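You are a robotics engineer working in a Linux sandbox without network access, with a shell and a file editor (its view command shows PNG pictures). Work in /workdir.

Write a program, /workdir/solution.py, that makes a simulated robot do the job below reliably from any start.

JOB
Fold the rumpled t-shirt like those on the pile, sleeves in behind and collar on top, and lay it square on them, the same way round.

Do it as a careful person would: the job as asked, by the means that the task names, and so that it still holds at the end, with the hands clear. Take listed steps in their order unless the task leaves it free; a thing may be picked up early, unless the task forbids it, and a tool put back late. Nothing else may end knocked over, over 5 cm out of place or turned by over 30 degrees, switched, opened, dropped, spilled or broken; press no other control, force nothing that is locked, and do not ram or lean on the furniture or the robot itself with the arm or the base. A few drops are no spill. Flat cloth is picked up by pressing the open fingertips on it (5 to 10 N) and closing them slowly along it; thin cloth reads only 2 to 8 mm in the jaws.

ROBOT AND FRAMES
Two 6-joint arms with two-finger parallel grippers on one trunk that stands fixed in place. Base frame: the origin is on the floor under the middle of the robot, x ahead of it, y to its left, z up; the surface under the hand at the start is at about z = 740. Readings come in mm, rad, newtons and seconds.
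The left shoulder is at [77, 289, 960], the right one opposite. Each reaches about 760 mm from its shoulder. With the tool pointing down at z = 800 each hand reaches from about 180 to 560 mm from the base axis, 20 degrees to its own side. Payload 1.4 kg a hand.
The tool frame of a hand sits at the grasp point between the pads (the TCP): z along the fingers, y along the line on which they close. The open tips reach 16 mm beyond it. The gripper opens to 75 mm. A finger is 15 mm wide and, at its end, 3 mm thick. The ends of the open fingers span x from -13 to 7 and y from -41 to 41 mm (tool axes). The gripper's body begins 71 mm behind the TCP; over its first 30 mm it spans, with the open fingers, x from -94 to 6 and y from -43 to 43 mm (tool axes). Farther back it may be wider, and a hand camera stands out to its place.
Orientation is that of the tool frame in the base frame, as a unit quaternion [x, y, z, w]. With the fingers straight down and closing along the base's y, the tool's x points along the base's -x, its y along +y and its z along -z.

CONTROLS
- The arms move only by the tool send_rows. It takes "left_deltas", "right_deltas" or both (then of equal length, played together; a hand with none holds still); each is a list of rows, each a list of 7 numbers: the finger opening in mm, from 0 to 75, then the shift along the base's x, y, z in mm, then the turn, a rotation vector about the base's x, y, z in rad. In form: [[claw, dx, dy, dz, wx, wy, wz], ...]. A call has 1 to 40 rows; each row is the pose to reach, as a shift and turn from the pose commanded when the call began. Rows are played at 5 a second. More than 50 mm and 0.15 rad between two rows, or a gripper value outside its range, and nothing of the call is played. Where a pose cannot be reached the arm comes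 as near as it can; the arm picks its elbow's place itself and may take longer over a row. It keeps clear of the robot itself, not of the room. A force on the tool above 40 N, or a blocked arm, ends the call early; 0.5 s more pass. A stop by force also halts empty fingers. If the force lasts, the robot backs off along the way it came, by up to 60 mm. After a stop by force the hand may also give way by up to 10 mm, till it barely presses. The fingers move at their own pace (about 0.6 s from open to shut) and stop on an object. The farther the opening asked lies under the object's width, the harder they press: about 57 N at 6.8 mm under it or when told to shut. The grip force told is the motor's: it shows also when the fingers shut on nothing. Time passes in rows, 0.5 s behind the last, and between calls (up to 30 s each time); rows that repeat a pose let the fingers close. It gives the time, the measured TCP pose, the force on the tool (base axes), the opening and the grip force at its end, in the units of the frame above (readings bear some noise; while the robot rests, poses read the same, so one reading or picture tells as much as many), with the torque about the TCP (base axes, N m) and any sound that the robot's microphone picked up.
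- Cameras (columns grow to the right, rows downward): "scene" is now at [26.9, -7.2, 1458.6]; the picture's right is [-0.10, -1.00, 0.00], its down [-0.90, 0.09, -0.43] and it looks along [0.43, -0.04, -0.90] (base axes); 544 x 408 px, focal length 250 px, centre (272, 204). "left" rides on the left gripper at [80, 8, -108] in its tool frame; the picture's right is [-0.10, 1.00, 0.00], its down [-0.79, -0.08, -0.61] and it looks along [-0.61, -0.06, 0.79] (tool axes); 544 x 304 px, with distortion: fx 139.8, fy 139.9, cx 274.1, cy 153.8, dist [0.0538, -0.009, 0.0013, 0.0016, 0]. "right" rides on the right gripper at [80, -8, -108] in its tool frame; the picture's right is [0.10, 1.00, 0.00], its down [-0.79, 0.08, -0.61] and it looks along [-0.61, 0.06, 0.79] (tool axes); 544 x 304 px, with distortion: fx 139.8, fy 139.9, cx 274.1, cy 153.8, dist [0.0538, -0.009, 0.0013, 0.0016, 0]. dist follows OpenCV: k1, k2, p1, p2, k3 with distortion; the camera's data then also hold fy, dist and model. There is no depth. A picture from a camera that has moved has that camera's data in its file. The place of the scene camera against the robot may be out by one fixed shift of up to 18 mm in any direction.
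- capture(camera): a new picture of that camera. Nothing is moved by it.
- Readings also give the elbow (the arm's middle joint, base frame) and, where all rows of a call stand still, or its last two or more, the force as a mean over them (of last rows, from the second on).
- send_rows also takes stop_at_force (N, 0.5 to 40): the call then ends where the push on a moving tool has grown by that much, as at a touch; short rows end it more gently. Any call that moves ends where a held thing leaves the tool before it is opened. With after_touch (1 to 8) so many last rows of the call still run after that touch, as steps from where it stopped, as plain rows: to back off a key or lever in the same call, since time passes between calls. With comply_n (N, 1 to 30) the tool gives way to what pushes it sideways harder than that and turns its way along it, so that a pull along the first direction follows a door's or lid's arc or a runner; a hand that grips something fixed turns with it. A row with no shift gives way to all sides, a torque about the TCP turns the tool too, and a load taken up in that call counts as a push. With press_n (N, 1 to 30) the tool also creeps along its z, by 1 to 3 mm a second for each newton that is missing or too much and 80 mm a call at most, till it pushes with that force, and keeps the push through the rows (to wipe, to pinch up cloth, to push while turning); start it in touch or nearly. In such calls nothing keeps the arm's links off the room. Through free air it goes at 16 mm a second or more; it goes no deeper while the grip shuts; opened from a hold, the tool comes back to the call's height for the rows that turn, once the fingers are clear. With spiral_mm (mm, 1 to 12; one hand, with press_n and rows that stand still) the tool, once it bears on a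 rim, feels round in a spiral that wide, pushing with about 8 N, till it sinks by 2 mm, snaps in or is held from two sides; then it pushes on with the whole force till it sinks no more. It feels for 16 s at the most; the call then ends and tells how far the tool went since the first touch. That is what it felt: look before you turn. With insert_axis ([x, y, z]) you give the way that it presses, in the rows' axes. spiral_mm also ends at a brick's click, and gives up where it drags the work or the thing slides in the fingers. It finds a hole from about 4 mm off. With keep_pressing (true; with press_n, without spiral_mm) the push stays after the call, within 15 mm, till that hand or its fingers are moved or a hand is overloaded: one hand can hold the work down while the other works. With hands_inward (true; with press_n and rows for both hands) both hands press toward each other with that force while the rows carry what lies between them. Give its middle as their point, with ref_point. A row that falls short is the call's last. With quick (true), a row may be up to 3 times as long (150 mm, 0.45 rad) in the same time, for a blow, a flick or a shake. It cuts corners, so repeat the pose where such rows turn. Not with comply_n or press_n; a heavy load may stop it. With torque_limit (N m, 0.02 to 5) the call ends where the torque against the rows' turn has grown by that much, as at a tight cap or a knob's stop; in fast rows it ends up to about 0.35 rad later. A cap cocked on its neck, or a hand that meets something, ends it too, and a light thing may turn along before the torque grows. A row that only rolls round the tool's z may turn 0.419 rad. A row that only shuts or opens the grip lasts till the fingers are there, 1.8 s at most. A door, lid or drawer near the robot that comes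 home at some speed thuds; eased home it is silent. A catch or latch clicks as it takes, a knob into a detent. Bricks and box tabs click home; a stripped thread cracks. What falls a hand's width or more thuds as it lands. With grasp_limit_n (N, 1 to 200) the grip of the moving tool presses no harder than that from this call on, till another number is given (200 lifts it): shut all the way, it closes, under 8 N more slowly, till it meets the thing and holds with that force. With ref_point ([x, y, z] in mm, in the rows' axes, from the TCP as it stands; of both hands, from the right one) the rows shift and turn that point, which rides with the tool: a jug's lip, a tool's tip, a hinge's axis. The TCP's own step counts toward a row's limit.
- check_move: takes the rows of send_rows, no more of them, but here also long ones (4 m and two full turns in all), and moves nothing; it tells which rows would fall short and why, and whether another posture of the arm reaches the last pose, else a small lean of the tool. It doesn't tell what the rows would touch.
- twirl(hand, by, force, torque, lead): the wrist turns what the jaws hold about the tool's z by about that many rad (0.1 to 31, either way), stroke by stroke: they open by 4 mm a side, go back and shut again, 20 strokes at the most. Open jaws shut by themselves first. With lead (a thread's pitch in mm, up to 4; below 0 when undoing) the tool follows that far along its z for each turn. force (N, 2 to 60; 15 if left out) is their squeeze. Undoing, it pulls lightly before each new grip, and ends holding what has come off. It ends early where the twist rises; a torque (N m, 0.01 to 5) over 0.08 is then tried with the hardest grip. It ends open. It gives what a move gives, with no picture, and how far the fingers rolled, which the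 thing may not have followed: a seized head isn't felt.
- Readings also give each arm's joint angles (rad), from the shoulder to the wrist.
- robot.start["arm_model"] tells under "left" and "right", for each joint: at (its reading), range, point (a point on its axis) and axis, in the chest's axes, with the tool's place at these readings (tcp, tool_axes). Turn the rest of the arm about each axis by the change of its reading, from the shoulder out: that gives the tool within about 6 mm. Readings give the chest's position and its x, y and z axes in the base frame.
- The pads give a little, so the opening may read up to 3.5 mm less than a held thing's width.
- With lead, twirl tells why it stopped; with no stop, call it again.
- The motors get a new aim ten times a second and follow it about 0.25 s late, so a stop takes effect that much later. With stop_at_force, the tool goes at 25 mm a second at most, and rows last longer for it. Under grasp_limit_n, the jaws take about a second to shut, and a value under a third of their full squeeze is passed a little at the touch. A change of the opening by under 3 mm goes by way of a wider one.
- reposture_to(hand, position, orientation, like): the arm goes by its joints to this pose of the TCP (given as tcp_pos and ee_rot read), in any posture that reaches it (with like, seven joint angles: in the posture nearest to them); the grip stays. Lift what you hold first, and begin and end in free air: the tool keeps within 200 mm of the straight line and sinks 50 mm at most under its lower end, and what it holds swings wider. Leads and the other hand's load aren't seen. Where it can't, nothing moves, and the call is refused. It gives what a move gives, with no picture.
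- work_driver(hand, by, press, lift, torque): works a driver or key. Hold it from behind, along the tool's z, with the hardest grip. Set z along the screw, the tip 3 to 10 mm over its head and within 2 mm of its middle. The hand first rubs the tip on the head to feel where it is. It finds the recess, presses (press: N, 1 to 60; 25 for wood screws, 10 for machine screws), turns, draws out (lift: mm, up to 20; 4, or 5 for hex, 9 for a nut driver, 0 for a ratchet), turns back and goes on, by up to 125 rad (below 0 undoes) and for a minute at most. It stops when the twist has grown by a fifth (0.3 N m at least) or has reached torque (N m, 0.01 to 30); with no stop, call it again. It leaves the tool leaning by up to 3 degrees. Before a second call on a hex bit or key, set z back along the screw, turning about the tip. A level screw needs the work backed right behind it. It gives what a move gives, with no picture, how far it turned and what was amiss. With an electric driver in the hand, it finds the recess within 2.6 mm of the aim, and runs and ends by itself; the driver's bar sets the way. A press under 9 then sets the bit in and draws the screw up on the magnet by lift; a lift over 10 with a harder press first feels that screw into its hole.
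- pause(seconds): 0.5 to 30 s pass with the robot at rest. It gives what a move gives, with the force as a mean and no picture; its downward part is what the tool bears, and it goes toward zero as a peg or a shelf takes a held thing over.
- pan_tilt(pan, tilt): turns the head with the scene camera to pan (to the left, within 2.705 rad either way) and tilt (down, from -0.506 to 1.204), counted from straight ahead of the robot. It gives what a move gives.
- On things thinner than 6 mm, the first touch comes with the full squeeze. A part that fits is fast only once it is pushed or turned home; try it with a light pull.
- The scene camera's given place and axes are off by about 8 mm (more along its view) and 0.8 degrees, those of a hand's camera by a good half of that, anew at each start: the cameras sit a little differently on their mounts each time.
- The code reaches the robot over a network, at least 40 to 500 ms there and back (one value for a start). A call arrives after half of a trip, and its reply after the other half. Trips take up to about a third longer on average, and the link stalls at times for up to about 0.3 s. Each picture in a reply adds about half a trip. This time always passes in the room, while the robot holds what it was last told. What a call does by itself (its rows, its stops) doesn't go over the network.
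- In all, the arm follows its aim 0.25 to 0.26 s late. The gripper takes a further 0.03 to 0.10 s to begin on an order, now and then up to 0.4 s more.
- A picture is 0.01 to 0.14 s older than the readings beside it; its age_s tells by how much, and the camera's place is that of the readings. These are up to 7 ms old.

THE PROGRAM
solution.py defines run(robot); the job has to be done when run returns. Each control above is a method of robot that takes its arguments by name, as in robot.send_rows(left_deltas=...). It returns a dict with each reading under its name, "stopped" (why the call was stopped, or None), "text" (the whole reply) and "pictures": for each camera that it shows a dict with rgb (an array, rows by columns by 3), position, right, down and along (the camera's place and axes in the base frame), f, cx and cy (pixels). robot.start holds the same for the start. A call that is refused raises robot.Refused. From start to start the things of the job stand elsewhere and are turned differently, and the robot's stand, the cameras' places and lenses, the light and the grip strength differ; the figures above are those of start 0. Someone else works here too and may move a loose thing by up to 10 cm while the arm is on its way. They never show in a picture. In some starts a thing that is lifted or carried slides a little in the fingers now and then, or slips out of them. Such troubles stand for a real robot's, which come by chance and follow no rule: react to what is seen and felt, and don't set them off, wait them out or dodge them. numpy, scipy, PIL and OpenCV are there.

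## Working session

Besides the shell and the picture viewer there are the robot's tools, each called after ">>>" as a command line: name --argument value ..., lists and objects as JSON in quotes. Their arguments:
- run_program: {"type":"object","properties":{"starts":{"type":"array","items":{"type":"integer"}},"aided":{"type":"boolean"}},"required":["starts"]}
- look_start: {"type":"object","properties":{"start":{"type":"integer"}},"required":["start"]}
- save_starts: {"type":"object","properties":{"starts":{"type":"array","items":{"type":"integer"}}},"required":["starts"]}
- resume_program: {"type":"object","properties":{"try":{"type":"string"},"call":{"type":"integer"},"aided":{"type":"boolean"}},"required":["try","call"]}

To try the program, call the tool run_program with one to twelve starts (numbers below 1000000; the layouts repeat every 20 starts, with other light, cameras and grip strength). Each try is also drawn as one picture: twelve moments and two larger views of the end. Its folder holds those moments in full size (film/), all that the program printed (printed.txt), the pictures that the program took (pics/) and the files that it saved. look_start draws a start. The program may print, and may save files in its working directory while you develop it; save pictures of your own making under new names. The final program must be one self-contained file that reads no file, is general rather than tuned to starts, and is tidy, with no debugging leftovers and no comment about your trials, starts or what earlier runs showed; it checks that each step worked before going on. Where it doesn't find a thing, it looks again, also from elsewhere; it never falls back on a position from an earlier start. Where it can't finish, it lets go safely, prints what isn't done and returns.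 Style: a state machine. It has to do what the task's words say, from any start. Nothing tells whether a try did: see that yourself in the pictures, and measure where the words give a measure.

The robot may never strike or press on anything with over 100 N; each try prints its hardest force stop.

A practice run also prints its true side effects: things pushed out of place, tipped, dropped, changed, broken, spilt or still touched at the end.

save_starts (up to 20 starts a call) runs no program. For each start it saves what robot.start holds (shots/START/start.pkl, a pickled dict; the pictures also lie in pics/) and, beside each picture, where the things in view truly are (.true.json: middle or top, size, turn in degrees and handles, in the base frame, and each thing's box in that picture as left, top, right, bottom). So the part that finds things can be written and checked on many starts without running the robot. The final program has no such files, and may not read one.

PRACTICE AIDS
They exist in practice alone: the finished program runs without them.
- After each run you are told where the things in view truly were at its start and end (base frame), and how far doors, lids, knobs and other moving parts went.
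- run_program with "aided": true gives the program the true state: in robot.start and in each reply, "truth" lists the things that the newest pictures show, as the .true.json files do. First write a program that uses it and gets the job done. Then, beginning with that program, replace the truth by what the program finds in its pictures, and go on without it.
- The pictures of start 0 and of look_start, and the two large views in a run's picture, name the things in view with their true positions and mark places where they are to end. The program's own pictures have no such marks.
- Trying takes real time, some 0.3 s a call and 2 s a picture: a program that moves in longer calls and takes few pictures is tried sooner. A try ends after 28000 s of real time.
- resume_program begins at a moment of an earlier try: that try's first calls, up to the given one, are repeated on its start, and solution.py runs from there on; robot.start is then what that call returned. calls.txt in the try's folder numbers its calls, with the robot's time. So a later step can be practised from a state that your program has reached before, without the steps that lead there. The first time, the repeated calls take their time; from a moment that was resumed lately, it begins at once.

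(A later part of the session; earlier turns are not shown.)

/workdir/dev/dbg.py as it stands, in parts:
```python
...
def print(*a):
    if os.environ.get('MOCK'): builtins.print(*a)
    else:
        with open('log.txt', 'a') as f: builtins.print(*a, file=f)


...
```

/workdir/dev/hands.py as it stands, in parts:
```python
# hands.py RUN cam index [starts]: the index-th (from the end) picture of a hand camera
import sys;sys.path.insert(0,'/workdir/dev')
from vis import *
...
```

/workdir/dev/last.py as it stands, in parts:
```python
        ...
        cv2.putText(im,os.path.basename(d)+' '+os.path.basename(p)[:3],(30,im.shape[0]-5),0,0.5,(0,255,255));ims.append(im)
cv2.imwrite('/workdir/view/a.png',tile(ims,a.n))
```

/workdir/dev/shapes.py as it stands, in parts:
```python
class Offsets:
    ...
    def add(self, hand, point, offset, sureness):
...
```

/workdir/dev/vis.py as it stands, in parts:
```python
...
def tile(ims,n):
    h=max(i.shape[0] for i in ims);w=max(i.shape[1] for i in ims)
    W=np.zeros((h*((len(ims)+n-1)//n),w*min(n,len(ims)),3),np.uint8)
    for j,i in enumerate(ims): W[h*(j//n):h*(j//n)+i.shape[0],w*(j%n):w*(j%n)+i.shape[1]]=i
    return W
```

View /workdir/runs/032_start92/film.png

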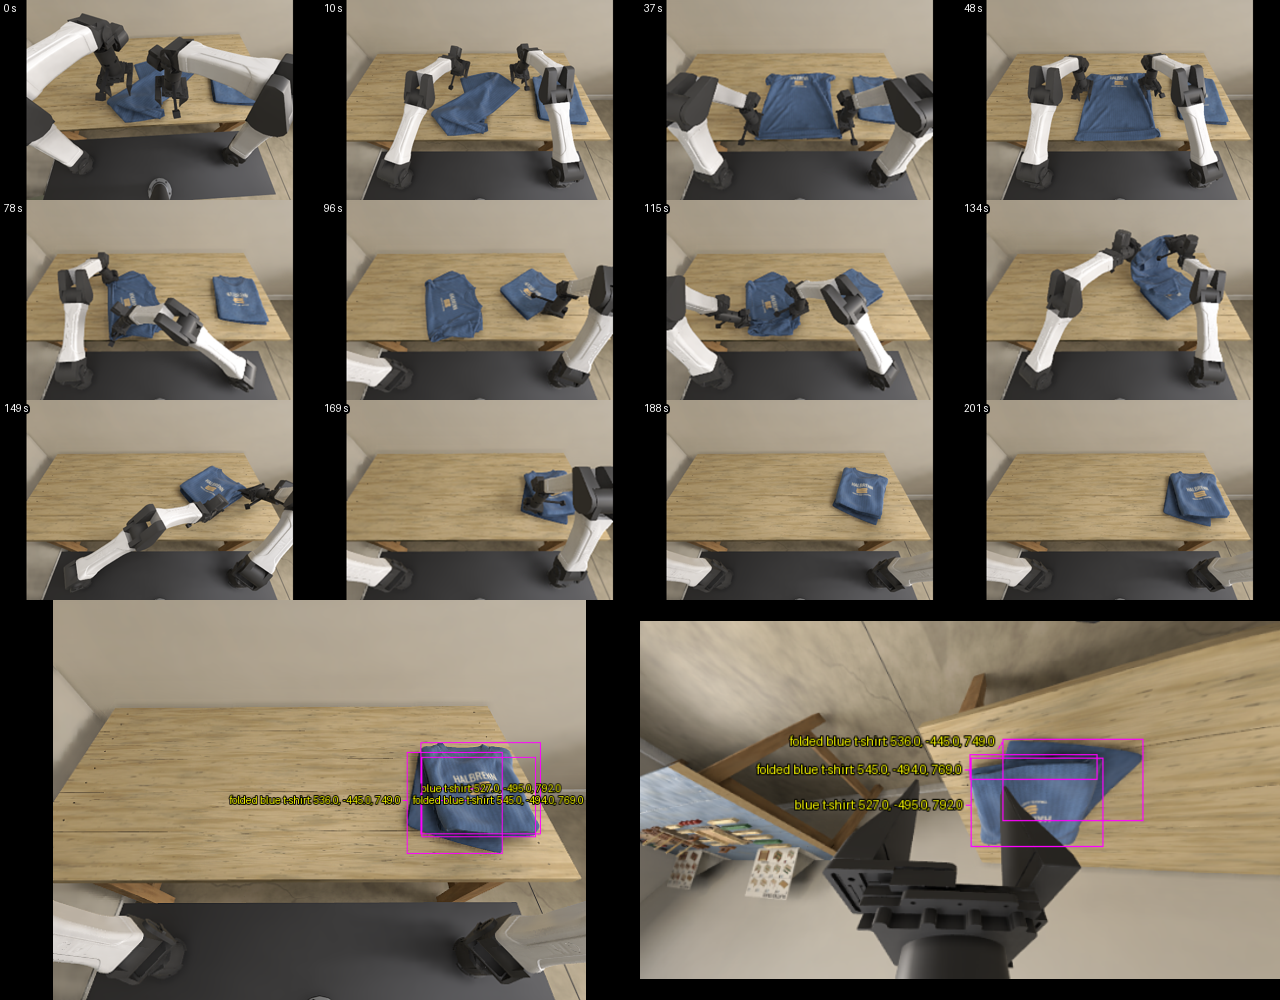

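```bash
cd /workdir && cat > dev/t_z.py <<'E'
import sys,re,glob,numpy as np
num=lambda s:[float(x) for x in re.findall(r'-?\d+\.?\d*',s.replace('float64',''))]
for run in sys.argv[1:]:
  for d in sorted(glob.glob(f'/workdir/runs/{run}_*')):
    out=[]
    for l in open(d+'/log.txt'):
        n=num(l)
        if l.startswith('closed r'): out.append(f'c{int(n[2]+n[5])-740}')
        if l.startswith('STROKE'): out.append('| s%d'%n[0])
        if l.startswith('push'): out.append(f'{int(n[3])-740}>{int(n[3]+n[6])-740}(F{int(n[9])})')
        if 'force' in l and 'NOTE stop' in l: out.append('STOP')
    print(d[-2:],*out)
E
python3 dev/t_z.py 024 025 026 032
```

```text
40 c8 c-2 | s-1 12>12(F10) 14>5(F-1) c6 | s1 12>8(F13) 14>2(F3)
41 c9 c0 | s-1 12>10(F6) 14>5(F0) c4 | s1 12>8(F7) 14>4(F17)
42 c2 c1 | s-1 12>9(F2) 14>8(F-1) c2 | s1 12>4(F3) 14>3(F0)
43 c0 c1 | s-1 12>10(F2) 14>8(F0) c2 | s1 12>3(F1) 14>5(F-1)
44 c1 c0 | s-1 12>8(F0) 14>6(F-1) c4 | s1 12>11(F1) 14>9(F-1)
45 c2 c-1 | s-1 12>10(F3) 14>8(F1) c5 | s1 12>5(F4) 14>4(F1)
46 c0 c1 | s-1 12>7(F0) 14>5(F0) c2 | s1 12>6(F6) 14>4(F14)
47 c6 c0 | s-1 12>8(F1) 14>6(F-1) c5 | s1 12>8(F7) 14>2(F2)
48 c-1 c1 | s-1 12>6(F1) 14>5(F0) c0 | s1 12>1(F3) 14>3(F0)
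49 c0 c1 | s-1 12>10(F1) 14>6(F-2) c4 | s1 12>12(F1) 14>11(F-1)
50 c6 c4 | s1 12>9(F3) 14>10(F1) | s-1 12>9(F0) 14>7(F2) c8 | s1 12>12(F3) 14>13(F0)
51 c1 c1 | s-1 12>9(F0) 14>8(F-1) c3 | s1 12>6(F0) 14>3(F0)
52 c2 c0 | s-1 12>9(F1) 14>6(F0) c5 | s1 12>4(F7) 14>1(F-2)
53 c1 c1 | s-1 12>7(F1) 14>6(F0) c3 | s1 12>4(F1) 14>4(F-2)
54 c0 c0 | s-1 12>9(F2) 14>6(F-1) c3 | s1 12>4(F3) 14>3(F2)
55 c1 c1 | s-1 12>9(F8) 14>6(F0)
56 c8 c2 | s-1 12>13(F1) 14>11(F-1) c3 | s1 12>7(F12) 14>3(F12)
57 c1 c0 | s-1 12>8(F0) 14>7(F0) c5 | s1 3>3(F0) 14>12(F0)
58 c3 c1 | s-1 12>10(F5) 14>7(F-1) c4 | s1 12>6(F12) 14>2(F4)
59 c3 c1 | s-1 12>8(F4) 14>7(F1) c5 c5 | s1 12>9(F15) 14>5(F20)
60 c7 c-1 | s-1 12>13(F9) 14>5(F-2) c7 | s1 12>9(F9) 14>4(F0)
61 c9 c-2 | s-1 13>13(F2) 14>11(F-1) c5 | s1 7>7(F4) 10>10(F0) | s1 12>15(F1) 14>11(F-2)
62 c2 c1 | s-1 12>7(F0) 14>7(F0) c2 | s1 12>5(F5) 14>2(F0)
63 c0 c0 | s-1 12>9(F1) 14>8(F2) c2 | s1 12>8(F2) 14>6(F-1)
64 c1 c0 | s-1 14>9(F0) 14>3(F0) c1 | s1 19>11(F1) 19>8(F0)
65 c3 c0 | s-1 14>11(F3) 14>6(F2) c5 | s1 19>12(F0) 19>9(F4)
66 c2 c0 | s-1 14>9(F1) 14>6(F1) c3 c3 | s1 19>9(F4) 19>5(F0)
67 c7 c0 | s-1 14>10(F1) 14>5(F-2) c5 | s1 19>12(F2) 19>9(F-1)
68 c0 c1 | s-1 14>11(F1) 14>7(F-1)
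69 c0 c1 | s-1 14>10(F1) 14>8(F-1) c2 | s1 19>12(F1) 19>8(F-1)
70 c7 c5 | s1 19>17(F2) 19>13(F1) | s-1 14>12(F2) 14>7(F2) c11 | s1 19>19(F0) 19>13(F-1)
71 c1 c1 | s-1 14>11(F1) 14>6(F0) c6 | s1 19>19(F2) 19>16(F0)
72 c4 c0 | s-1 14>9(F2) 14>5(F-2) c5 | s1 19>14(F2) 19>7(F-1)
73 c0 c1 | s-1 14>13(F2) 14>7(F-3) c2 | s1 19>11(F1) 19>9(F-1)
74 c0 c2 | s-1 14>14(F1) 14>11(F-3) c6 | s1 19>19(F0) 19>16(F1)
75 c1 c1 | s-1 14>10(F1) 14>8(F0) c4 | s1 19>11(F1) 19>7(F0)
88 c-1 c0 | s-1 14>10(F0) 14>6(F-1) c-1 | s1 19>12(F0) 19>7(F-1)
89 c-1 c1 | s-1 14>11(F1) 14>6(F-1) c2 | s1 19>13(F2) 19>10(F0)
90 c7 c2 | s-1 14>12(F1) 14>10(F1) c7 | s1 19>12(F6) 19>6(F3)
91 c1 c0 | s-1 14>8(F1) 14>5(F-1) c3 | s1 19>10(F0) 19>8(F1)
92 c2 c1 | s-1 14>9(F1) 14>6(F-1) c7 | s1 19>19(F1) 19>18(F8) | s-1 14>14(F1) 14>10(F0) | s1 19>20(F2) 19>19(F5)
93 c1 c1 | s-1 14>11(F1) 14>7(F-2) c3 | s1 19>10(F0) 19>8(F1)
94 c2 c0 | s-1 14>10(F1) 14>7(F-2) c2 | s1 19>11(F2) 19>8(F0)
95 c0 c0 | s-1 14>9(F2) 14>7(F2) | s1 19>14(F2) 19>14(F1) c4 | s1 19>11(F1) 19>8(F0)
96 c8 c0 | s-1 14>10(F2) 14>6(F-2) c3 | s1 19>11(F1) 19>6(F1)
97 c1 c0 | s-1 14>10(F0) 14>10(F1) c1 | s1 19>11(F1) 19>6(F0)
98 c2 c0 | s-1 14>10(F1) 14>5(F-1) c5 | s1 19>10(F1) 19>7(F2)
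99 c2 c0 | s-1 14>10(F1) 14>7(F1) c5 | s1 19>10(F5) 19>6(F-2)
```

```bash
cd /workdir && cat dev/hands.py; ls runs/032_start89/film runs/032_start89/pics | tail -50 | paste -s; python3 - <<'E'
import sys;sys.path.insert(0,'/workdir/dev')
from vis import *
ims=[]
for d in sorted(glob.glob('/workdir/runs/032_*')):
    im=cv2.imread(d+'/film.png')[720:900,900:1200];im=cv2.resize(im,None,fx=1.5,fy=1.5,interpolation=cv2.INTER_CUBIC);cv2.putText(im,d[-2:],(5,15),0,0.5,(0,255,255));ims.append(im)
cv2.imwrite('/workdir/view/a.png',tile(ims,4))
E
python3 dev/hands.py 032 right -2
```

```text
# hands.py RUN cam index [starts]: the index-th (from the end) picture of a hand camera
import sys;sys.path.insert(0,'/workdir/dev')
from vis import *
run,cam,i=sys.argv[1:4];ks=sys.argv[4].split(',') if len(sys.argv)>4 else None;ims=[]
for d in sorted(glob.glob(f'/workdir/runs/{run}_*'),key=lambda p:int(p.split('start')[-1])):
    if ks and d.split('start')[-1] not in ks: continue
    p=sorted(glob.glob(d+f'/pics/*_{cam}.png'))[int(i)];im=cv2.imread(p)[:250,72:472].copy() if cam!='scene' else cv2.imread(p)[30:330,120:520].copy()
    cv2.putText(im,os.path.basename(d),(5,15),0,0.5,(0,255,255));ims.append(im)
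cv2.imwrite('/workdir/view/hands.png',tile(ims,4))
003_scene.json	003_scene.png	004_left.json	004_left.png	005_right.json	005_right.png	008_scene.json	008_scene.png	009_left.json	009_left.png	010_right.json	010_right.png	020_left.json	020_left.png	021_right.json	021_right.png	025_scene.json	025_scene.png	027_scene.json	027_scene.png	028_left.json	028_left.png	029_right.json	029_right.png	043_scene.json	043_scene.png	051_scene.json	051_scene.png	053_scene.json	053_scene.png	054_left.json	054_left.png	055_right.json	055_right.png	061_scene.json	061_scene.png	066_scene.json	066_scene.png	071_scene.json	071_scene.png	076_scene.json	076_scene.png	078_left.json	078_left.png	079_right.json	079_right.png	083_scene.json	083_scene.png	090_scene.json	090_scene.png
```

View /workdir/view/hands.png

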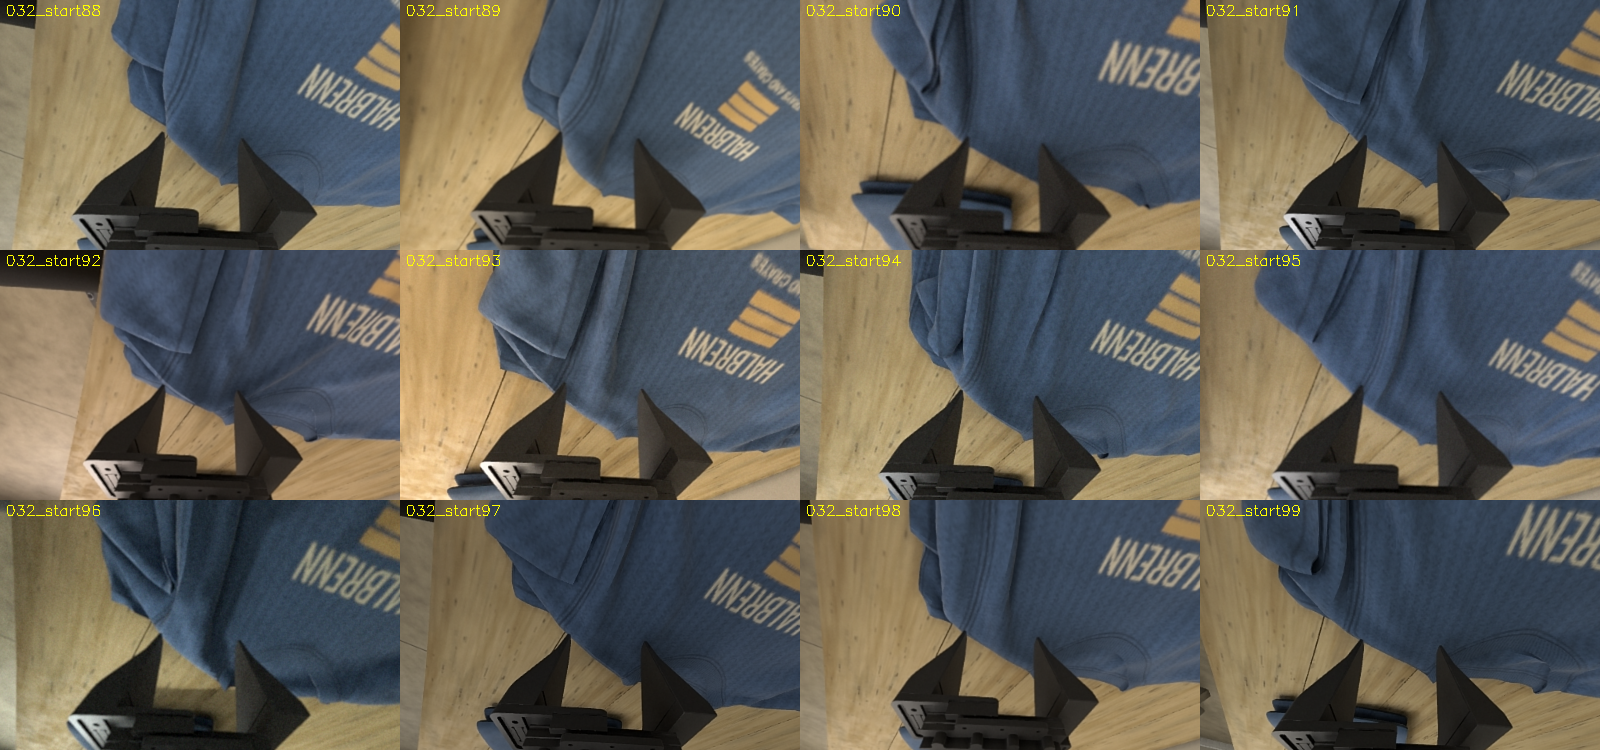

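```bash
cd /workdir && cat > dev/t_open.py <<'E'
import sys,re,glob,numpy as np
num=lambda s:[float(x) for x in re.findall(r'-?\d+\.?\d*',s.replace('float64',''))]
f=lambda v:','.join(str(int(round(x))) for x in v)
R_=[]
for run in sys.argv[1:]:
  for d in sorted(glob.glob(f'/workdir/runs/{run}_*')):
    ups=[];upl=[];H=None;T=P=None;out='';first=None
    for l in open(d+'/log.txt'):
        n=num(l)
        if l.startswith('up r'): ups.append((n[9],int(n[10])))
        if l.startswith('up l'): upl.append(n[9])
        if l.startswith('  truth'): T=n
        if l.startswith('  PILE'): P=n[:4]
        if l.startswith('halved'): H=n;TH=T
        if l.startswith('laid r') and first is None: first=n[9]
        if l.startswith('PACKET') and not out:
            out=f'bey2 {int(n[4])}'
            if P:
                a=np.radians(P[3]);R=np.array([[np.cos(a),np.sin(a)],[-np.sin(a),np.cos(a)]]);out+=' hem '+f(R@(np.array(T[:2])-P[:2]))+' '+f(R@(np.array(T[3:5])-P[:2]))
                a=H[2];R=np.array([[np.cos(a),np.sin(a)],[-np.sin(a),np.cos(a)]]);nk=np.array(TH[12:14]);o=np.array([H[5]-24,H[6]])
                out+=' | halved hem '+f(R@(TH[:2]-nk)+o)+' '+f(R@(TH[3:5]-nk)+o)
    if H and first: R_.append((ups[2][0],f'{d[-2:]} {ups[:2]} {[u[0] for u in ups[2:]]} laid {first} left {upl[2:]} pf {int(H[4])} L {f(H[5:7])} {out}'))
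for r in sorted(R_): print(r[1])
E
python3 dev/t_open.py 023 024 025 026 032
```

```text
59 [(3.2, 55), (3.2, 49)] [3.5, 5.8] laid 5.0 left [5.0] pf 158 L 360,30 bey2 -3 hem 76,28 42,0 | halved hem 229,164 268,-246
66 [(3.5, 47), (3.1, 56)] [3.8, 7.7] laid 7.7 left [3.5, 4.5] pf 145 L 348,56 bey2 -6 hem 143,56 57,12 | halved hem 296,150 274,-275
46 [(3.7, 44), (3.1, 56)] [4.1] laid 3.7 left [3.4, 4.4] pf 155 L 371,18 bey2 -6
90 [(3.5, 57), (2.9, 58)] [4.1] laid 3.8 left [4.3] pf 151 L 362,20 bey2 30 hem 5,10 57,19 | halved hem 253,164 297,-244
60 [(3.2, 56), (3.2, 47)] [4.3] laid 4.0 left [3.6] pf 143 L 363,18 bey2 -6 hem 98,32 80,20 | halved hem 248,197 307,-188
99 [(3.4, 56), (2.8, 56)] [4.3] laid 4.3 left [3.7] pf 145 L 363,16 bey2 7 hem 50,16 46,26 | halved hem 255,135 281,-254
70 [(3.3, 58), (3.0, 39)] [4.6] laid 4.3 left [2.3] pf 142 L 365,-4 bey2 -2 hem 88,57 74,14 | halved hem 269,153 271,-242
64 [(3.1, 55), (3.1, 55)] [4.7] laid 4.7 left [6.5] pf 160 L 358,18 bey2 -1 hem 75,-1 49,-68 | halved hem 254,169 261,-237
65 [(3.0, 60), (3.8, 60)] [4.9] laid 4.8 left [6.4] pf 175 L 385,-12 bey2 76 hem -137,-47 -178,70 | halved hem 250,197 271,-229
58 [(3.2, 41), (5.1, 14)] [5.1] laid 4.9 left [5.1] pf 132 L 346,36 bey2 0 hem 136,59 88,2 | halved hem 259,168 276,-230
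61 [(3.7, 51), (3.5, 55)] [5.1] laid 4.6 left [7.1] pf 143 L 333,36 bey2 -1 hem 120,55 58,25 | halved hem 267,202 256,-205
96 [(3.4, 59), (3.1, 59)] [5.1] laid 4.8 left [2.0] pf 150 L 362,34 bey2 -10 hem 109,26 83,-20 | halved hem 221,211 276,-214
94 [(3.3, 39), (3.0, 53)] [5.2] laid 4.8 left [3.7] pf 150 L 372,10 bey2 -5 hem 83,21 80,-49 | halved hem 265,175 263,-244
56 [(3.1, 60), (3.4, 49)] [5.3] laid 5.0 left [3.6] pf 143 L 362,22 bey2 -11 hem 142,74 85,17 | halved hem 278,189 278,-243
97 [(3.5, 59), (3.2, 53)] [5.4] laid 5.1 left [6.5] pf 153 L 366,-2 bey2 -4 hem 104,33 81,-65 | halved hem 283,201 290,-262
40 [(4.0, 50), (3.2, 57)] [5.5] laid 4.9 left [4.0] pf 151 L 377,8 bey2 -8
42 [(4.1, 10), (3.9, 51)] [5.5] laid 5.3 left [3.5] pf 166 L 375,-20 bey2 -12
62 [(3.4, 52), (2.9, 52)] [5.5] laid 5.0 left [3.4] pf 145 L 359,18 bey2 -6 hem 121,34 86,-32 | halved hem 247,192 288,-224
73 [(3.6, 43), (3.1, 56)] [5.5] laid 5.4 left [6.8] pf 159 L 382,10 bey2 8 hem 74,42 63,-62 | halved hem 243,179 276,-252
75 [(3.9, 49), (3.1, 51)] [5.5] laid 5.5 left [2.7] pf 145 L 362,0 bey2 2 hem 55,-3 49,-40 | halved hem 200,146 268,-220
93 [(3.9, 56), (3.0, 56)] [5.5] laid 5.5 left [3.5] pf 150 L 375,14 bey2 -7 hem 114,60 68,-35 | halved hem 287,194 303,-249
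49 [(3.5, 41), (3.2, 43)] [5.6] laid 5.2 left [3.0] pf 142 L 346,30 bey2 -13
43 [(3.4, 52), (3.8, 36)] [5.7] laid 5.3 left [4.9] pf 159 L 377,12 bey2 9
63 [(3.6, 52), (3.9, 52)] [5.7] laid 5.5 left [6.1] pf 151 L 358,12 bey2 -5 hem 131,12 84,-61 | halved hem 269,215 304,-232
41 [(3.6, 54), (2.9, 55)] [5.8] laid 5.3 left [3.8] pf 137 L 346,26 bey2 -9
51 [(3.7, 58), (3.2, 57)] [5.8] laid 5.5 left [7.2] pf 155 L 368,14 bey2 -9
71 [(3.4, 58), (2.9, 58)] [5.8] laid 5.4 left [7.5] pf 155 L 376,12 bey2 -4 hem 102,50 75,-44 | halved hem 260,190 283,-246
50 [(3.4, 57), (2.7, 55)] [5.9] laid 5.2 left [3.6] pf 141 L 357,22 bey2 -6
53 [(3.5, 58), (5.2, 56)] [5.9] laid 5.6 left [2.8] pf 164 L 389,4 bey2 -4 hem 99,16 62,-64 | halved hem 262,214 289,-224
57 [(3.3, 60), (4.0, 45)] [6.1] laid 6.0 left [4.6] pf 126 L 328,36 bey2 -5 hem 167,110 98,11 | halved hem 231,181 280,-235
72 [(3.8, 16), (3.8, 49)] [6.1] laid 5.8 left [4.2] pf 142 L 368,6 bey2 -6 hem 111,53 88,-34 | halved hem 280,205 304,-229
45 [(3.9, 58), (3.4, 60)] [6.2] laid 6.0 left [4.7] pf 150 L 363,14 bey2 -9
48 [(2.9, 58), (3.4, 58)] [6.2] laid 5.1 left [5.4] pf 136 L 343,14 bey2 -7
88 [(4.0, 48), (3.1, 54)] [6.2] laid 5.9 left [3.1, 4.4] pf 148 L 366,12 bey2 -8 hem 105,17 75,-70 | halved hem 251,184 271,-229
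89 [(3.1, 53), (3.1, 45)] [6.2] laid 6.0 left [1.9] pf 162 L 388,-2 bey2 -4 hem 154,20 102,-68 | halved hem 264,185 273,-240
95 [(4.0, 51), (3.0, 50)] [6.2] laid 6.2 left [3.0] pf 164 L 384,10 bey2 -3 hem 67,24 34,-46 | halved hem 235,180 261,-251
74 [(3.5, 41), (4.2, 6)] [6.3] laid 6.0 left [3.4] pf 157 L 383,8 bey2 -6 hem 123,18 93,-62 | halved hem 277,212 294,-228
91 [(3.3, 58), (3.1, 58)] [6.4] laid 6.2 left [4.4] pf 145 L 363,8 bey2 -7 hem 91,48 87,-59 | halved hem 276,218 295,-227
47 [(3.0, 55), (3.8, 40)] [6.8] laid 5.8 left [2.2] pf 153 L 369,18 bey2 -8
67 [(3.5, 54), (3.5, 55)] [7.8] laid 7.0 left [3.8] pf 146 L 365,8 bey2 -6 hem 100,46 104,-24 | halved hem 282,202 289,-232
54 [(3.6, 52), (3.1, 53)] [7.9] laid 5.2 left [5.2] pf 154 L 370,12 bey2 -8 hem 89,23 76,-58 | halved hem 263,212 276,-235
92 [(3.0, 58), (4.2, 43)] [8.1] laid 7.8 left [4.2] pf 136 L 349,2 bey2 -8 hem 115,55 88,-64 | halved hem 276,213 298,-221
44 [(3.2, 55), (3.0, 55)] [8.2] laid 5.5 left [3.6, 5.1] pf 160 L 381,0 bey2 -9
52 [(3.5, 49), (6.5, 10)] [8.2] laid 5.8 left [4.5] pf 135 L 346,20 bey2 -8 hem 115,78 109,-7 | halved hem 249,174 292,-214
98 [(3.2, 49), (3.5, 51)] [8.2] laid 8.0 left [5.5] pf 137 L 352,30 bey2 -6 hem 88,15 86,-31 | halved hem 255,221 291,-226
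69 [(3.2, 52), (3.1, 52)] [8.3] laid 5.7 left [2.9] pf 137 L 353,24 bey2 -8 hem 134,19 101,-45 | halved hem 285,178 295,-245
```

```bash
cd /workdir && cat > dev/t_shear.py <<'E'
import sys,re,glob,numpy as np
num=lambda s:[float(x) for x in re.findall(r'-?\d+\.?\d*',s.replace('float64',''))]
f=lambda v:','.join(str(int(round(x))) for x in v)
A=[]
for run in sys.argv[1:]:
  for d in sorted(glob.glob(f'/workdir/runs/{run}_*')):
    for l in open(d+'/log.txt'):
        n=num(l)
        if l.startswith('  truth'): T=n
        if l.startswith('  PILE'): P=n[:4]
        if l.startswith('halved'): H=n
        if l.startswith('laid l'): L=np.add(n[:2],n[3:5]);ol=n[9]
        if l.startswith('FINAL'):
            a=np.radians(P[3]);R=np.array([[np.cos(a),np.sin(a)],[-np.sin(a),np.cos(a)]]);loc=lambda p:R@(np.array(p[:2])-P[:2])
            C=np.array([loc(T[16+3*i:18+3*i]) for i in range(4)]);c=lambda u,v:C[np.argmax(C@[u,v])]
            s1=c(-1,1)[0]-c(-1,-1)[0];s2=c(1,1)[0]-c(1,-1)[0]
            A.append((s1+s2,f'{d[-2:]} shear {int(s1)} {int(s2)} | FF {f(c(-1,1))} NF {f(c(-1,-1))} FS {f(c(1,1))} NS {f(c(1,-1))} neck {f(loc(T[12:14]))} top {int(T[15])} | L {f(loc(L))} o {ol} pf {int(H[4])} col {f(H[5:7])} slant {H[7]} | bey0 {int(n[2])} sh {f(n[7:9])} cr {int(n[6])} yaw {int(P[3])}'))
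for r in sorted(A): print(r[1])
E
python3 dev/t_shear.py 025 026 032
```

```text
65 shear -73 2 | FF -247,145 NF -173,-136 FS 149,144 NS 147,-139 neck 164,20 top 826 | L -159,-124 o 5.9 pf 175 col 385,-12 slant 0.03 | bey0 -13 sh 9,11 cr 13 yaw -58
70 shear -11 -29 | FF -197,109 NF -185,-136 FS 135,138 NS 165,-77 neck 144,2 top 830 | L -175,-128 o 2.3 pf 142 col 365,-4 slant -0.04 | bey0 -31 sh 8,17 cr 5 yaw -64
75 shear -35 9 | FF -204,117 NF -168,-143 FS 149,121 NS 140,-131 neck 155,15 top 821 | L -163,-124 o 2.3 pf 145 col 362,0 slant -0.05 | bey0 -26 sh 12,2 cr 9 yaw -65
99 shear -13 -6 | FF -197,131 NF -184,-126 FS 147,137 NS 153,-123 neck 162,0 top 824 | L -166,-124 o 3.1 pf 145 col 363,16 slant -0.16 | bey0 -20 sh 18,-1 cr 4 yaw -65
90 shear -35 14 | FF -210,107 NF -175,-139 FS 148,123 NS 133,-111 neck 147,26 top 829 | L -168,-112 o 3.8 pf 151 col 362,20 slant -0.12 | bey0 -14 sh 14,12 cr 5 yaw -58
91 shear -14 -5 | FF -187,130 NF -173,-131 FS 143,142 NS 148,-148 neck 164,-1 top 817 | L -158,-124 o 4.2 pf 145 col 363,8 slant -0.13 | bey0 -19 sh 9,-8 cr 5 yaw -60
73 shear -15 10 | FF -208,109 NF -193,-144 FS 146,139 NS 136,-132 neck 159,19 top 815 | L -169,-125 o 6.5 pf 159 col 382,10 slant -0.16 | bey0 -11 sh 11,-3 cr 5 yaw -57
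60 shear 7 -10 | FF -202,131 NF -210,-125 FS 126,132 NS 137,-83 neck 140,13 top 823 | L -199,-117 o 2.9 pf 143 col 363,18 slant -0.17 | bey0 -25 sh 5,-2 cr 5 yaw -57
92 shear -5 6 | FF -179,134 NF -173,-120 FS 139,147 NS 133,-145 neck 156,0 top 815 | L -159,-126 o 3.6 pf 136 col 349,2 slant -0.05 | bey0 -22 sh 12,4 cr 6 yaw -55
94 shear 7 -2 | FF -183,136 NF -190,-118 FS 137,122 NS 140,-151 neck 160,8 top 823 | L -171,-123 o 3.0 pf 150 col 372,10 slant -0.06 | bey0 -16 sh 7,-10 cr 6 yaw -60
97 shear 3 6 | FF -182,123 NF -185,-121 FS 148,139 NS 141,-148 neck 155,-15 top 819 | L -168,-118 o 4.1 pf 153 col 366,-2 slant -0.04 | bey0 -21 sh 15,-2 cr 3 yaw -59
95 shear -1 12 | FF -191,140 NF -190,-137 FS 139,139 NS 126,-135 neck 155,16 top 818 | L -186,-118 o 2.4 pf 164 col 384,10 slant -0.03 | bey0 -31 sh 9,5 cr 6 yaw -56
54 shear -10 22 | FF -192,121 NF -181,-152 FS 162,127 NS 140,-143 neck 163,4 top 818 | L -178,-126 o 4.9 pf 154 col 370,12 slant -0.06 | bey0 -18 sh 18,1 cr 5 yaw -58
71 shear -6 17 | FF -188,109 NF -181,-132 FS 148,115 NS 131,-132 neck 151,6 top 822 | L -168,-124 o 7.0 pf 155 col 376,12 slant -0.12 | bey0 -25 sh 10,-5 cr 10 yaw -58
52 shear 7 5 | FF -191,118 NF -198,-132 FS 135,125 NS 129,-142 neck 149,-19 top 820 | L -180,-129 o 4.0 pf 135 col 346,20 slant -0.23 | bey0 -33 sh 3,-24 cr 5 yaw -57
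72 shear 6 6 | FF -168,146 NF -175,-132 FS 148,122 NS 141,-141 neck 163,-6 top 817 | L -161,-128 o 3.5 pf 142 col 368,6 slant -0.08 | bey0 -2 sh 11,-14 cr 5 yaw -56
56 shear 11 2 | FF -179,129 NF -191,-131 FS 142,148 NS 140,-149 neck 157,-25 top 816 | L -178,-128 o 3.3 pf 143 col 362,22 slant -0.19 | bey0 -26 sh 7,-10 cr 8 yaw -56
98 shear -4 18 | FF -190,126 NF -186,-131 FS 151,128 NS 132,-145 neck 158,9 top 825 | L -157,-127 o 5.0 pf 137 col 352,30 slant -0.2 | bey0 -26 sh 8,0 cr 4 yaw -58
67 shear -2 18 | FF -180,138 NF -178,-127 FS 153,128 NS 135,-144 neck 170,-5 top 813 | L -170,-120 o 3.2 pf 146 col 365,8 slant -0.13 | bey0 -13 sh 9,-13 cr 12 yaw -55
93 shear 16 8 | FF -160,142 NF -176,-139 FS 147,126 NS 139,-156 neck 166,-12 top 829 | L -173,-121 o 3.0 pf 150 col 375,14 slant -0.08 | bey0 -10 sh 18,-18 cr 9 yaw -57
69 shear 12 14 | FF -179,119 NF -191,-121 FS 144,119 NS 130,-163 neck 157,-6 top 820 | L -162,-136 o 2.7 pf 137 col 353,24 slant -0.18 | bey0 -16 sh 14,-7 cr 5 yaw -55
88 shear 14 21 | FF -172,140 NF -187,-129 FS 161,124 NS 140,-156 neck 167,-11 top 817 | L -165,-121 o 3.7 pf 148 col 366,12 slant -0.04 | bey0 -14 sh 12,-9 cr 5 yaw -58
96 shear 25 12 | FF -175,116 NF -201,-112 FS 147,129 NS 135,-142 neck 165,-21 top 821 | L -175,-127 o 2.0 pf 150 col 362,34 slant -0.3 | bey0 -14 sh 13,-11 cr 12 yaw -56
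59 shear 30 8 | FF -175,143 NF -205,-123 FS 135,116 NS 127,-155 neck 152,-28 top 826 | L -179,-119 o 4.2 pf 158 col 360,30 slant -0.23 | bey0 -28 sh 13,-26 cr 5 yaw -61
61 shear 35 5 | FF -171,130 NF -207,-117 FS 129,141 NS 124,-119 neck 141,-10 top 831 | L -178,-115 o 4.6 pf 143 col 333,36 slant -0.22 | bey0 -23 sh 12,4 cr 7 yaw -52
74 shear 14 32 | FF -177,132 NF -192,-124 FS 163,121 NS 131,-151 neck 169,-8 top 818 | L -194,-131 o 2.6 pf 157 col 383,8 slant -0.02 | bey0 2 sh 9,-9 cr 10 yaw -58
64 shear 6 41 | FF -191,121 NF -198,-118 FS 160,125 NS 119,-145 neck 155,13 top 823 | L -168,-123 o 6.5 pf 160 col 358,18 slant -0.16 | bey0 -29 sh 8,11 cr 5 yaw -56
57 shear 42 16 | FF -159,144 NF -201,-121 FS 141,142 NS 125,-159 neck 146,-38 top 816 | L -180,-124 o 3.9 pf 126 col 328,36 slant -0.27 | bey0 -23 sh -2,-15 cr 4 yaw -57
58 shear 35 23 | FF -177,128 NF -213,-115 FS 148,132 NS 125,-146 neck 151,-26 top 823 | L -180,-119 o 4.9 pf 132 col 346,36 slant -0.27 | bey0 -16 sh 4,-2 cr 4 yaw -56
66 shear 34 24 | FF -170,137 NF -205,-117 FS 147,106 NS 123,-144 neck 145,-17 top 823 | L -180,-124 o 4.2 pf 145 col 348,56 slant -0.24 | bey0 -34 sh 4,-32 cr 11 yaw -57
53 shear 21 38 | FF -169,129 NF -191,-127 FS 165,128 NS 127,-144 neck 168,-11 top 822 | L -188,-113 o 2.4 pf 164 col 389,4 slant -0.0 | bey0 4 sh 18,-4 cr 5 yaw -57
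63 shear 34 31 | FF -175,127 NF -210,-122 FS 143,129 NS 112,-150 neck 151,-14 top 816 | L -180,-124 o 4.8 pf 151 col 358,12 slant -0.08 | bey0 -9 sh 0,-5 cr 6 yaw -62
62 shear 42 24 | FF -152,123 NF -194,-117 FS 157,128 NS 132,-153 neck 162,-28 top 819 | L -160,-128 o 2.9 pf 145 col 359,18 slant -0.16 | bey0 3 sh 15,-13 cr 7 yaw -58
89 shear 47 56 | FF -156,119 NF -203,-102 FS 169,134 NS 112,-143 neck 143,1 top 838 | L -186,-128 o 1.9 pf 162 col 388,-2 slant -0.01 | bey0 4 sh 8,7 cr 5 yaw -53
```

```bash
cd /workdir && python3 dev/hands.py 032 left -1; cp view/hands.png view/hands_l.png;  python3 dev/hands.py 032 right -1
```

```text
(no output)
```

View /workdir/view/hands_l.png

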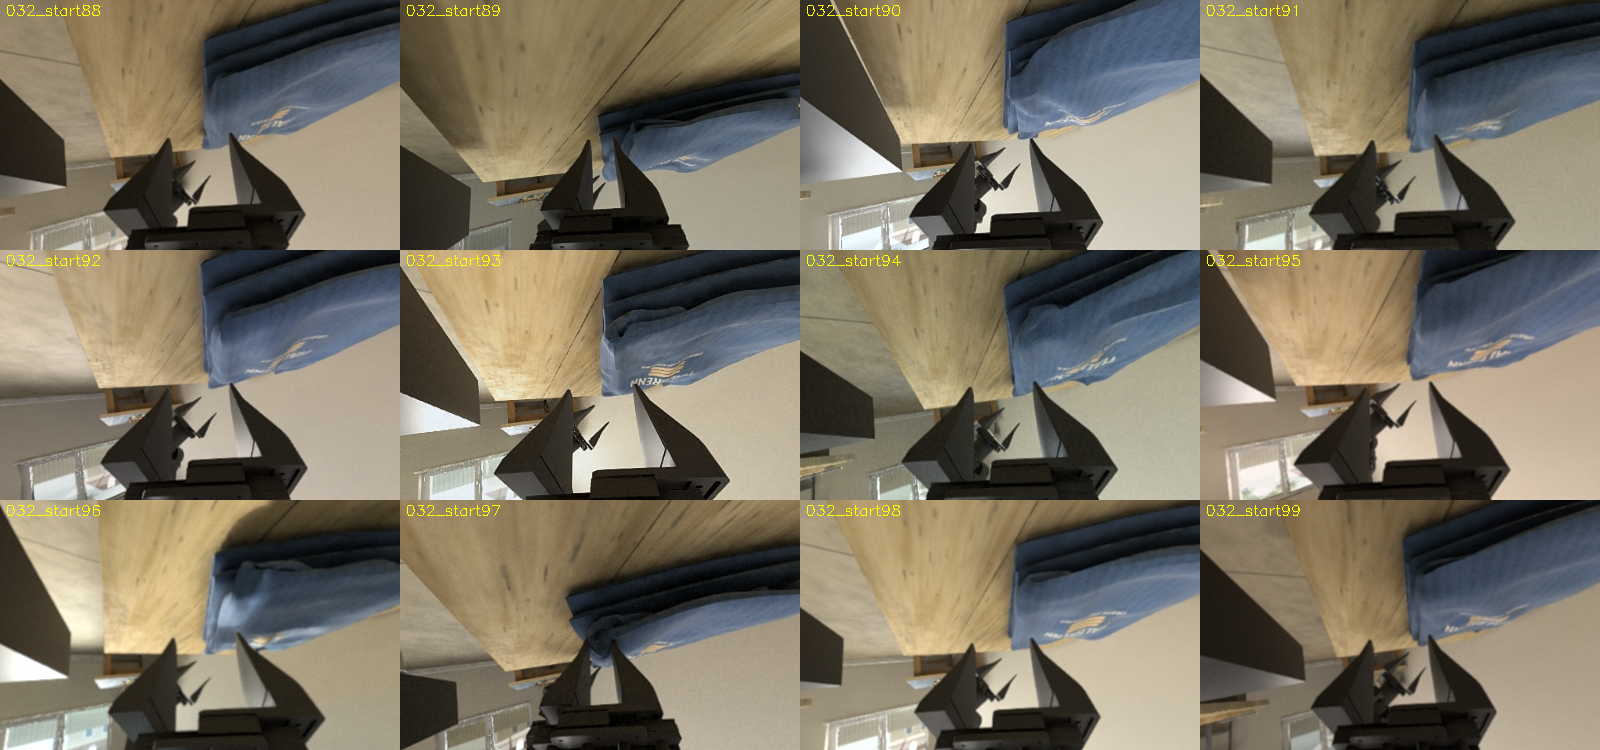

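View /workdir/view/hands.png

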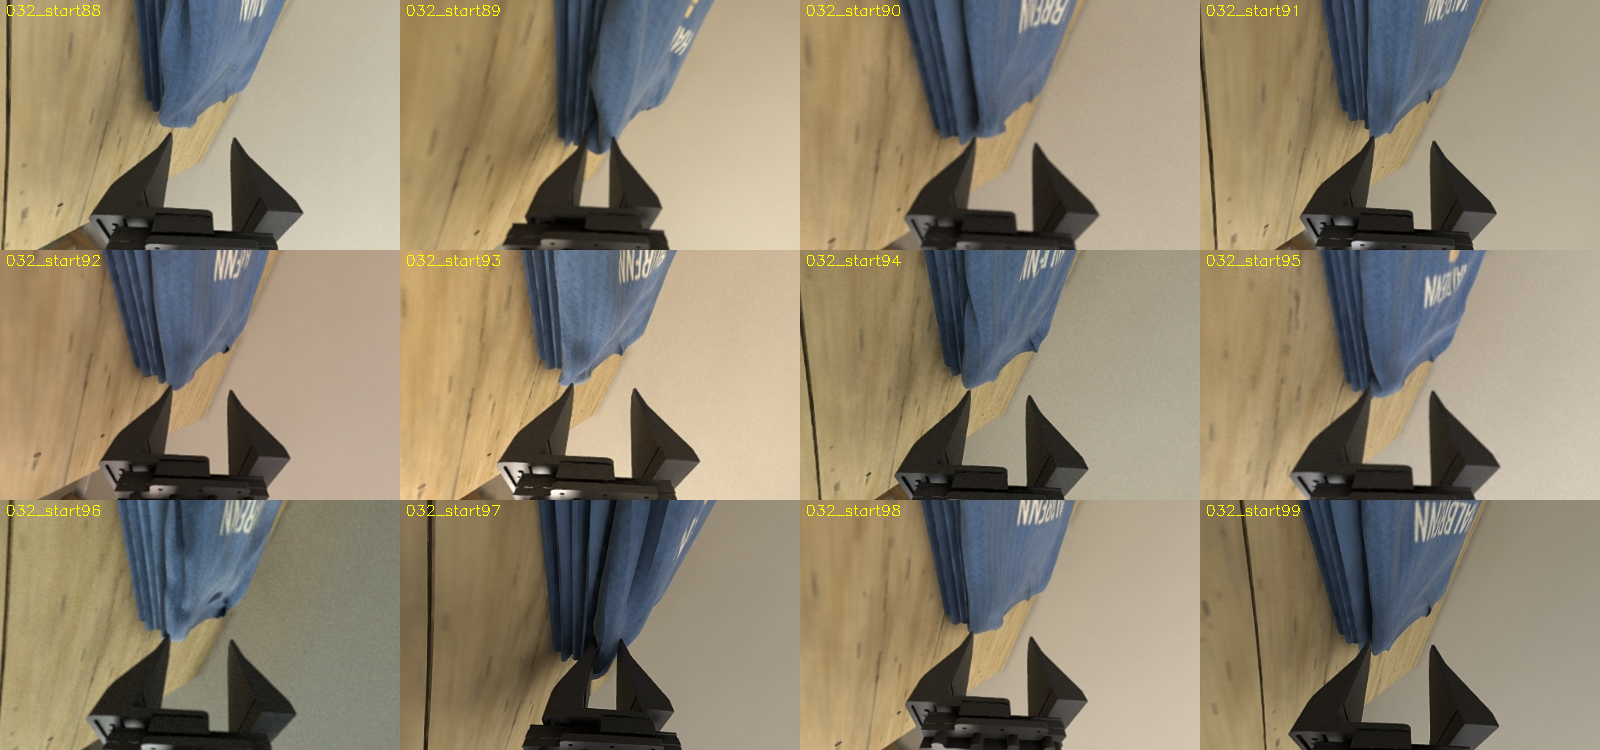

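```bash
cd /workdir && grep -h -B3 -A4 "out of reach" runs/032_start{88,89,97}/log.txt | cut -c1-260; echo; grep -h "out of reach" runs/02[4-6]*/log.txt | cut -c1-250; grep -B6 -A8 "held thing left" runs/032_start92/log.txt | cut -c1-150
```

```text
up l [668  63 775] err [-10   5 -19] F [ 5 -2  1] open 2.0 27.2
top l [ 630  233 1460] err [-20  -1 -32] F [ 0 -4  1] open 2.0 26.5
top r [ 630 -233 1460] err [  4   7 -23] F [-4  3 -3] open 4.0 47.9
  NOTE ["left hand out of reach, approached as far as the arm can: row 1 (row 1: the arm can't take that pose from this posture; short by 0.0 mm and 0.105 rad)"]
  NOTE None
stop l [261 222 744] err [0 0 0] F [ 0 -1  1] open 24.0 0.2
stop r [ 285 -233  762] err [-4 -2 -8] F [1 0 2] open 23.8 0.3
  PILE [([467, -541, 769], -2.0), ([472, -553, 749], -5.0)]
--
  truth [[599, -432, 781], [518, -428, 782], [510, -417, 780], [555, -413, 780]] neck [605, -449, 781] top 841.0 corners [[724, -391, 804], [516, -141, 798], [310, -233, 775], [466, -506, 801]] centre [514.0, -326.0, 797.0]
  PILE [([518, -336, 769], -53.0), ([508, -339, 749], -56.0)]
PACKET Packet(far=array([-7.6, 12. ]), beyond=array([10.9, 12.5, -5.3,  5.3]), creases=6.150373458862305, shift=array([8.3, 0.6])) with [-198.1   26.6] [21.2 -4.6] False
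  NOTE ["left hand out of reach, approached as far as the arm can: row 3 (row 3: the arm would meet the robot's body; short by 8.0 mm and 0.0 rad)"]
  NOTE None
stop l [ 278 -285  818] err [-4  1 -3] F [-1  8  0] open 24.0 0.0
stop r [ 439 -471  815] err [  2 -10 -11] F [ 0  0 -2] open 23.8 0.1
  PILE [([518, -336, 769], -53.0), ([508, -339, 749], -56.0)]
--
  truth [[587, -403, 781], [505, -437, 788], [585, -371, 794], [492, -395, 780]] neck [575, -477, 781] top 815.0 corners [[704, -392, 783], [519, -117, 799], [317, -228, 783], [451, -529, 800]] centre [494.0, -316.0, 793.0]
  PILE [([509, -336, 769], -59.0), ([497, -339, 749], -62.0)]
PACKET Packet(far=array([-10. ,  -1.2]), beyond=array([-17.3,  -0.4,  -6.2,   3.5]), creases=3.512385606765747, shift=array([14.3, -4.2])) with [-163.3   16. ] [13.2  8.6] False
  NOTE ["left hand out of reach, approached as far as the arm can: row 1 (row 1: the arm can't take that pose from this posture; short by 0.0 mm and 0.052 rad)"]
  NOTE None
stop l [ 325 -253  814] err [0 0 0] F [ 0 -4  0] open 24.0 0.2
stop r [ 455 -472  802] err [-5 -6 -9] F [-1  0  0] open 24.0 0.1
  PILE [([509, -336, 769], -59.0), ([497, -339, 749], -62.0)]

  NOTE ['left hand out of reach, approached as far as the arm can: row 17 (row 17: joint 6 at its end (1 is at the shoulder); short by 19.0 mm and 0.017 rad)']
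  NOTE ["left hand out of reach, approached as far as the arm can: row 3 (row 3: the arm would meet the robot's body; short by 6.0 mm and 0.0 rad)"]
  NOTE ["left hand out of reach, approached as far as the arm can: row 4 (row 4: the arm would meet the robot's body; short by 8.0 mm and 0.0 rad)"]
  PILE [([574, -352, 769], -55.0), ([563, -355, 749], -57.0)]
  reg l [-3.5 -1.7] [-1.5 -7.8] 1.0
  PILE [([574, -352, 769], -55.0), ([563, -355, 749], -57.0)]
  reg r [ 0.7 -3. ] [ 0.2 -8. ] 0.83
press l [326 289 755] err [ 0  4 -5] F [0 0 2] open 65.7 0.0
press r [370  44 755] err [ 1 -4 -3] F [0 0 2] open 75.0 0.0
  NOTE ['stopped in row 16 (right hand): the held thing left the tool; the commanded pose is now the measured one']
  NOTE stopped in row 16 (right hand): the held thing left the tool; the commanded pose is now the measured one
stop l [336 287 745] err [0 0 0] F [0 0 4] open 16.8 0.0
stop r [372  47 746] err [0 0 0] F [1 0 3] open 21.9 0.0
  CAMLOW left 766 [336.6 287.3 745. ]
closed l [336 286 745] err [0 0 0] F [-2  0  2] open 4.2 47.1
closed r [373  48 747] err [0 0 0] F [2 1 4] open 8.4 8.5
up l [326 289 810] err [ 2  0 -2] F [ 0  1 -3] open 4.2 47.0
up r [370  44 810] err [ 0  0 -5] F [ 0  0 -2] open 8.1 7.7
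  truth [[454, 53, 857], [470, 79, 1146], [431, 84, 1040], [461, 158, 753]] neck [496, 21, 1100] top 1227.0 corners [[514, 14, 1172], [483, 328, 912],
```

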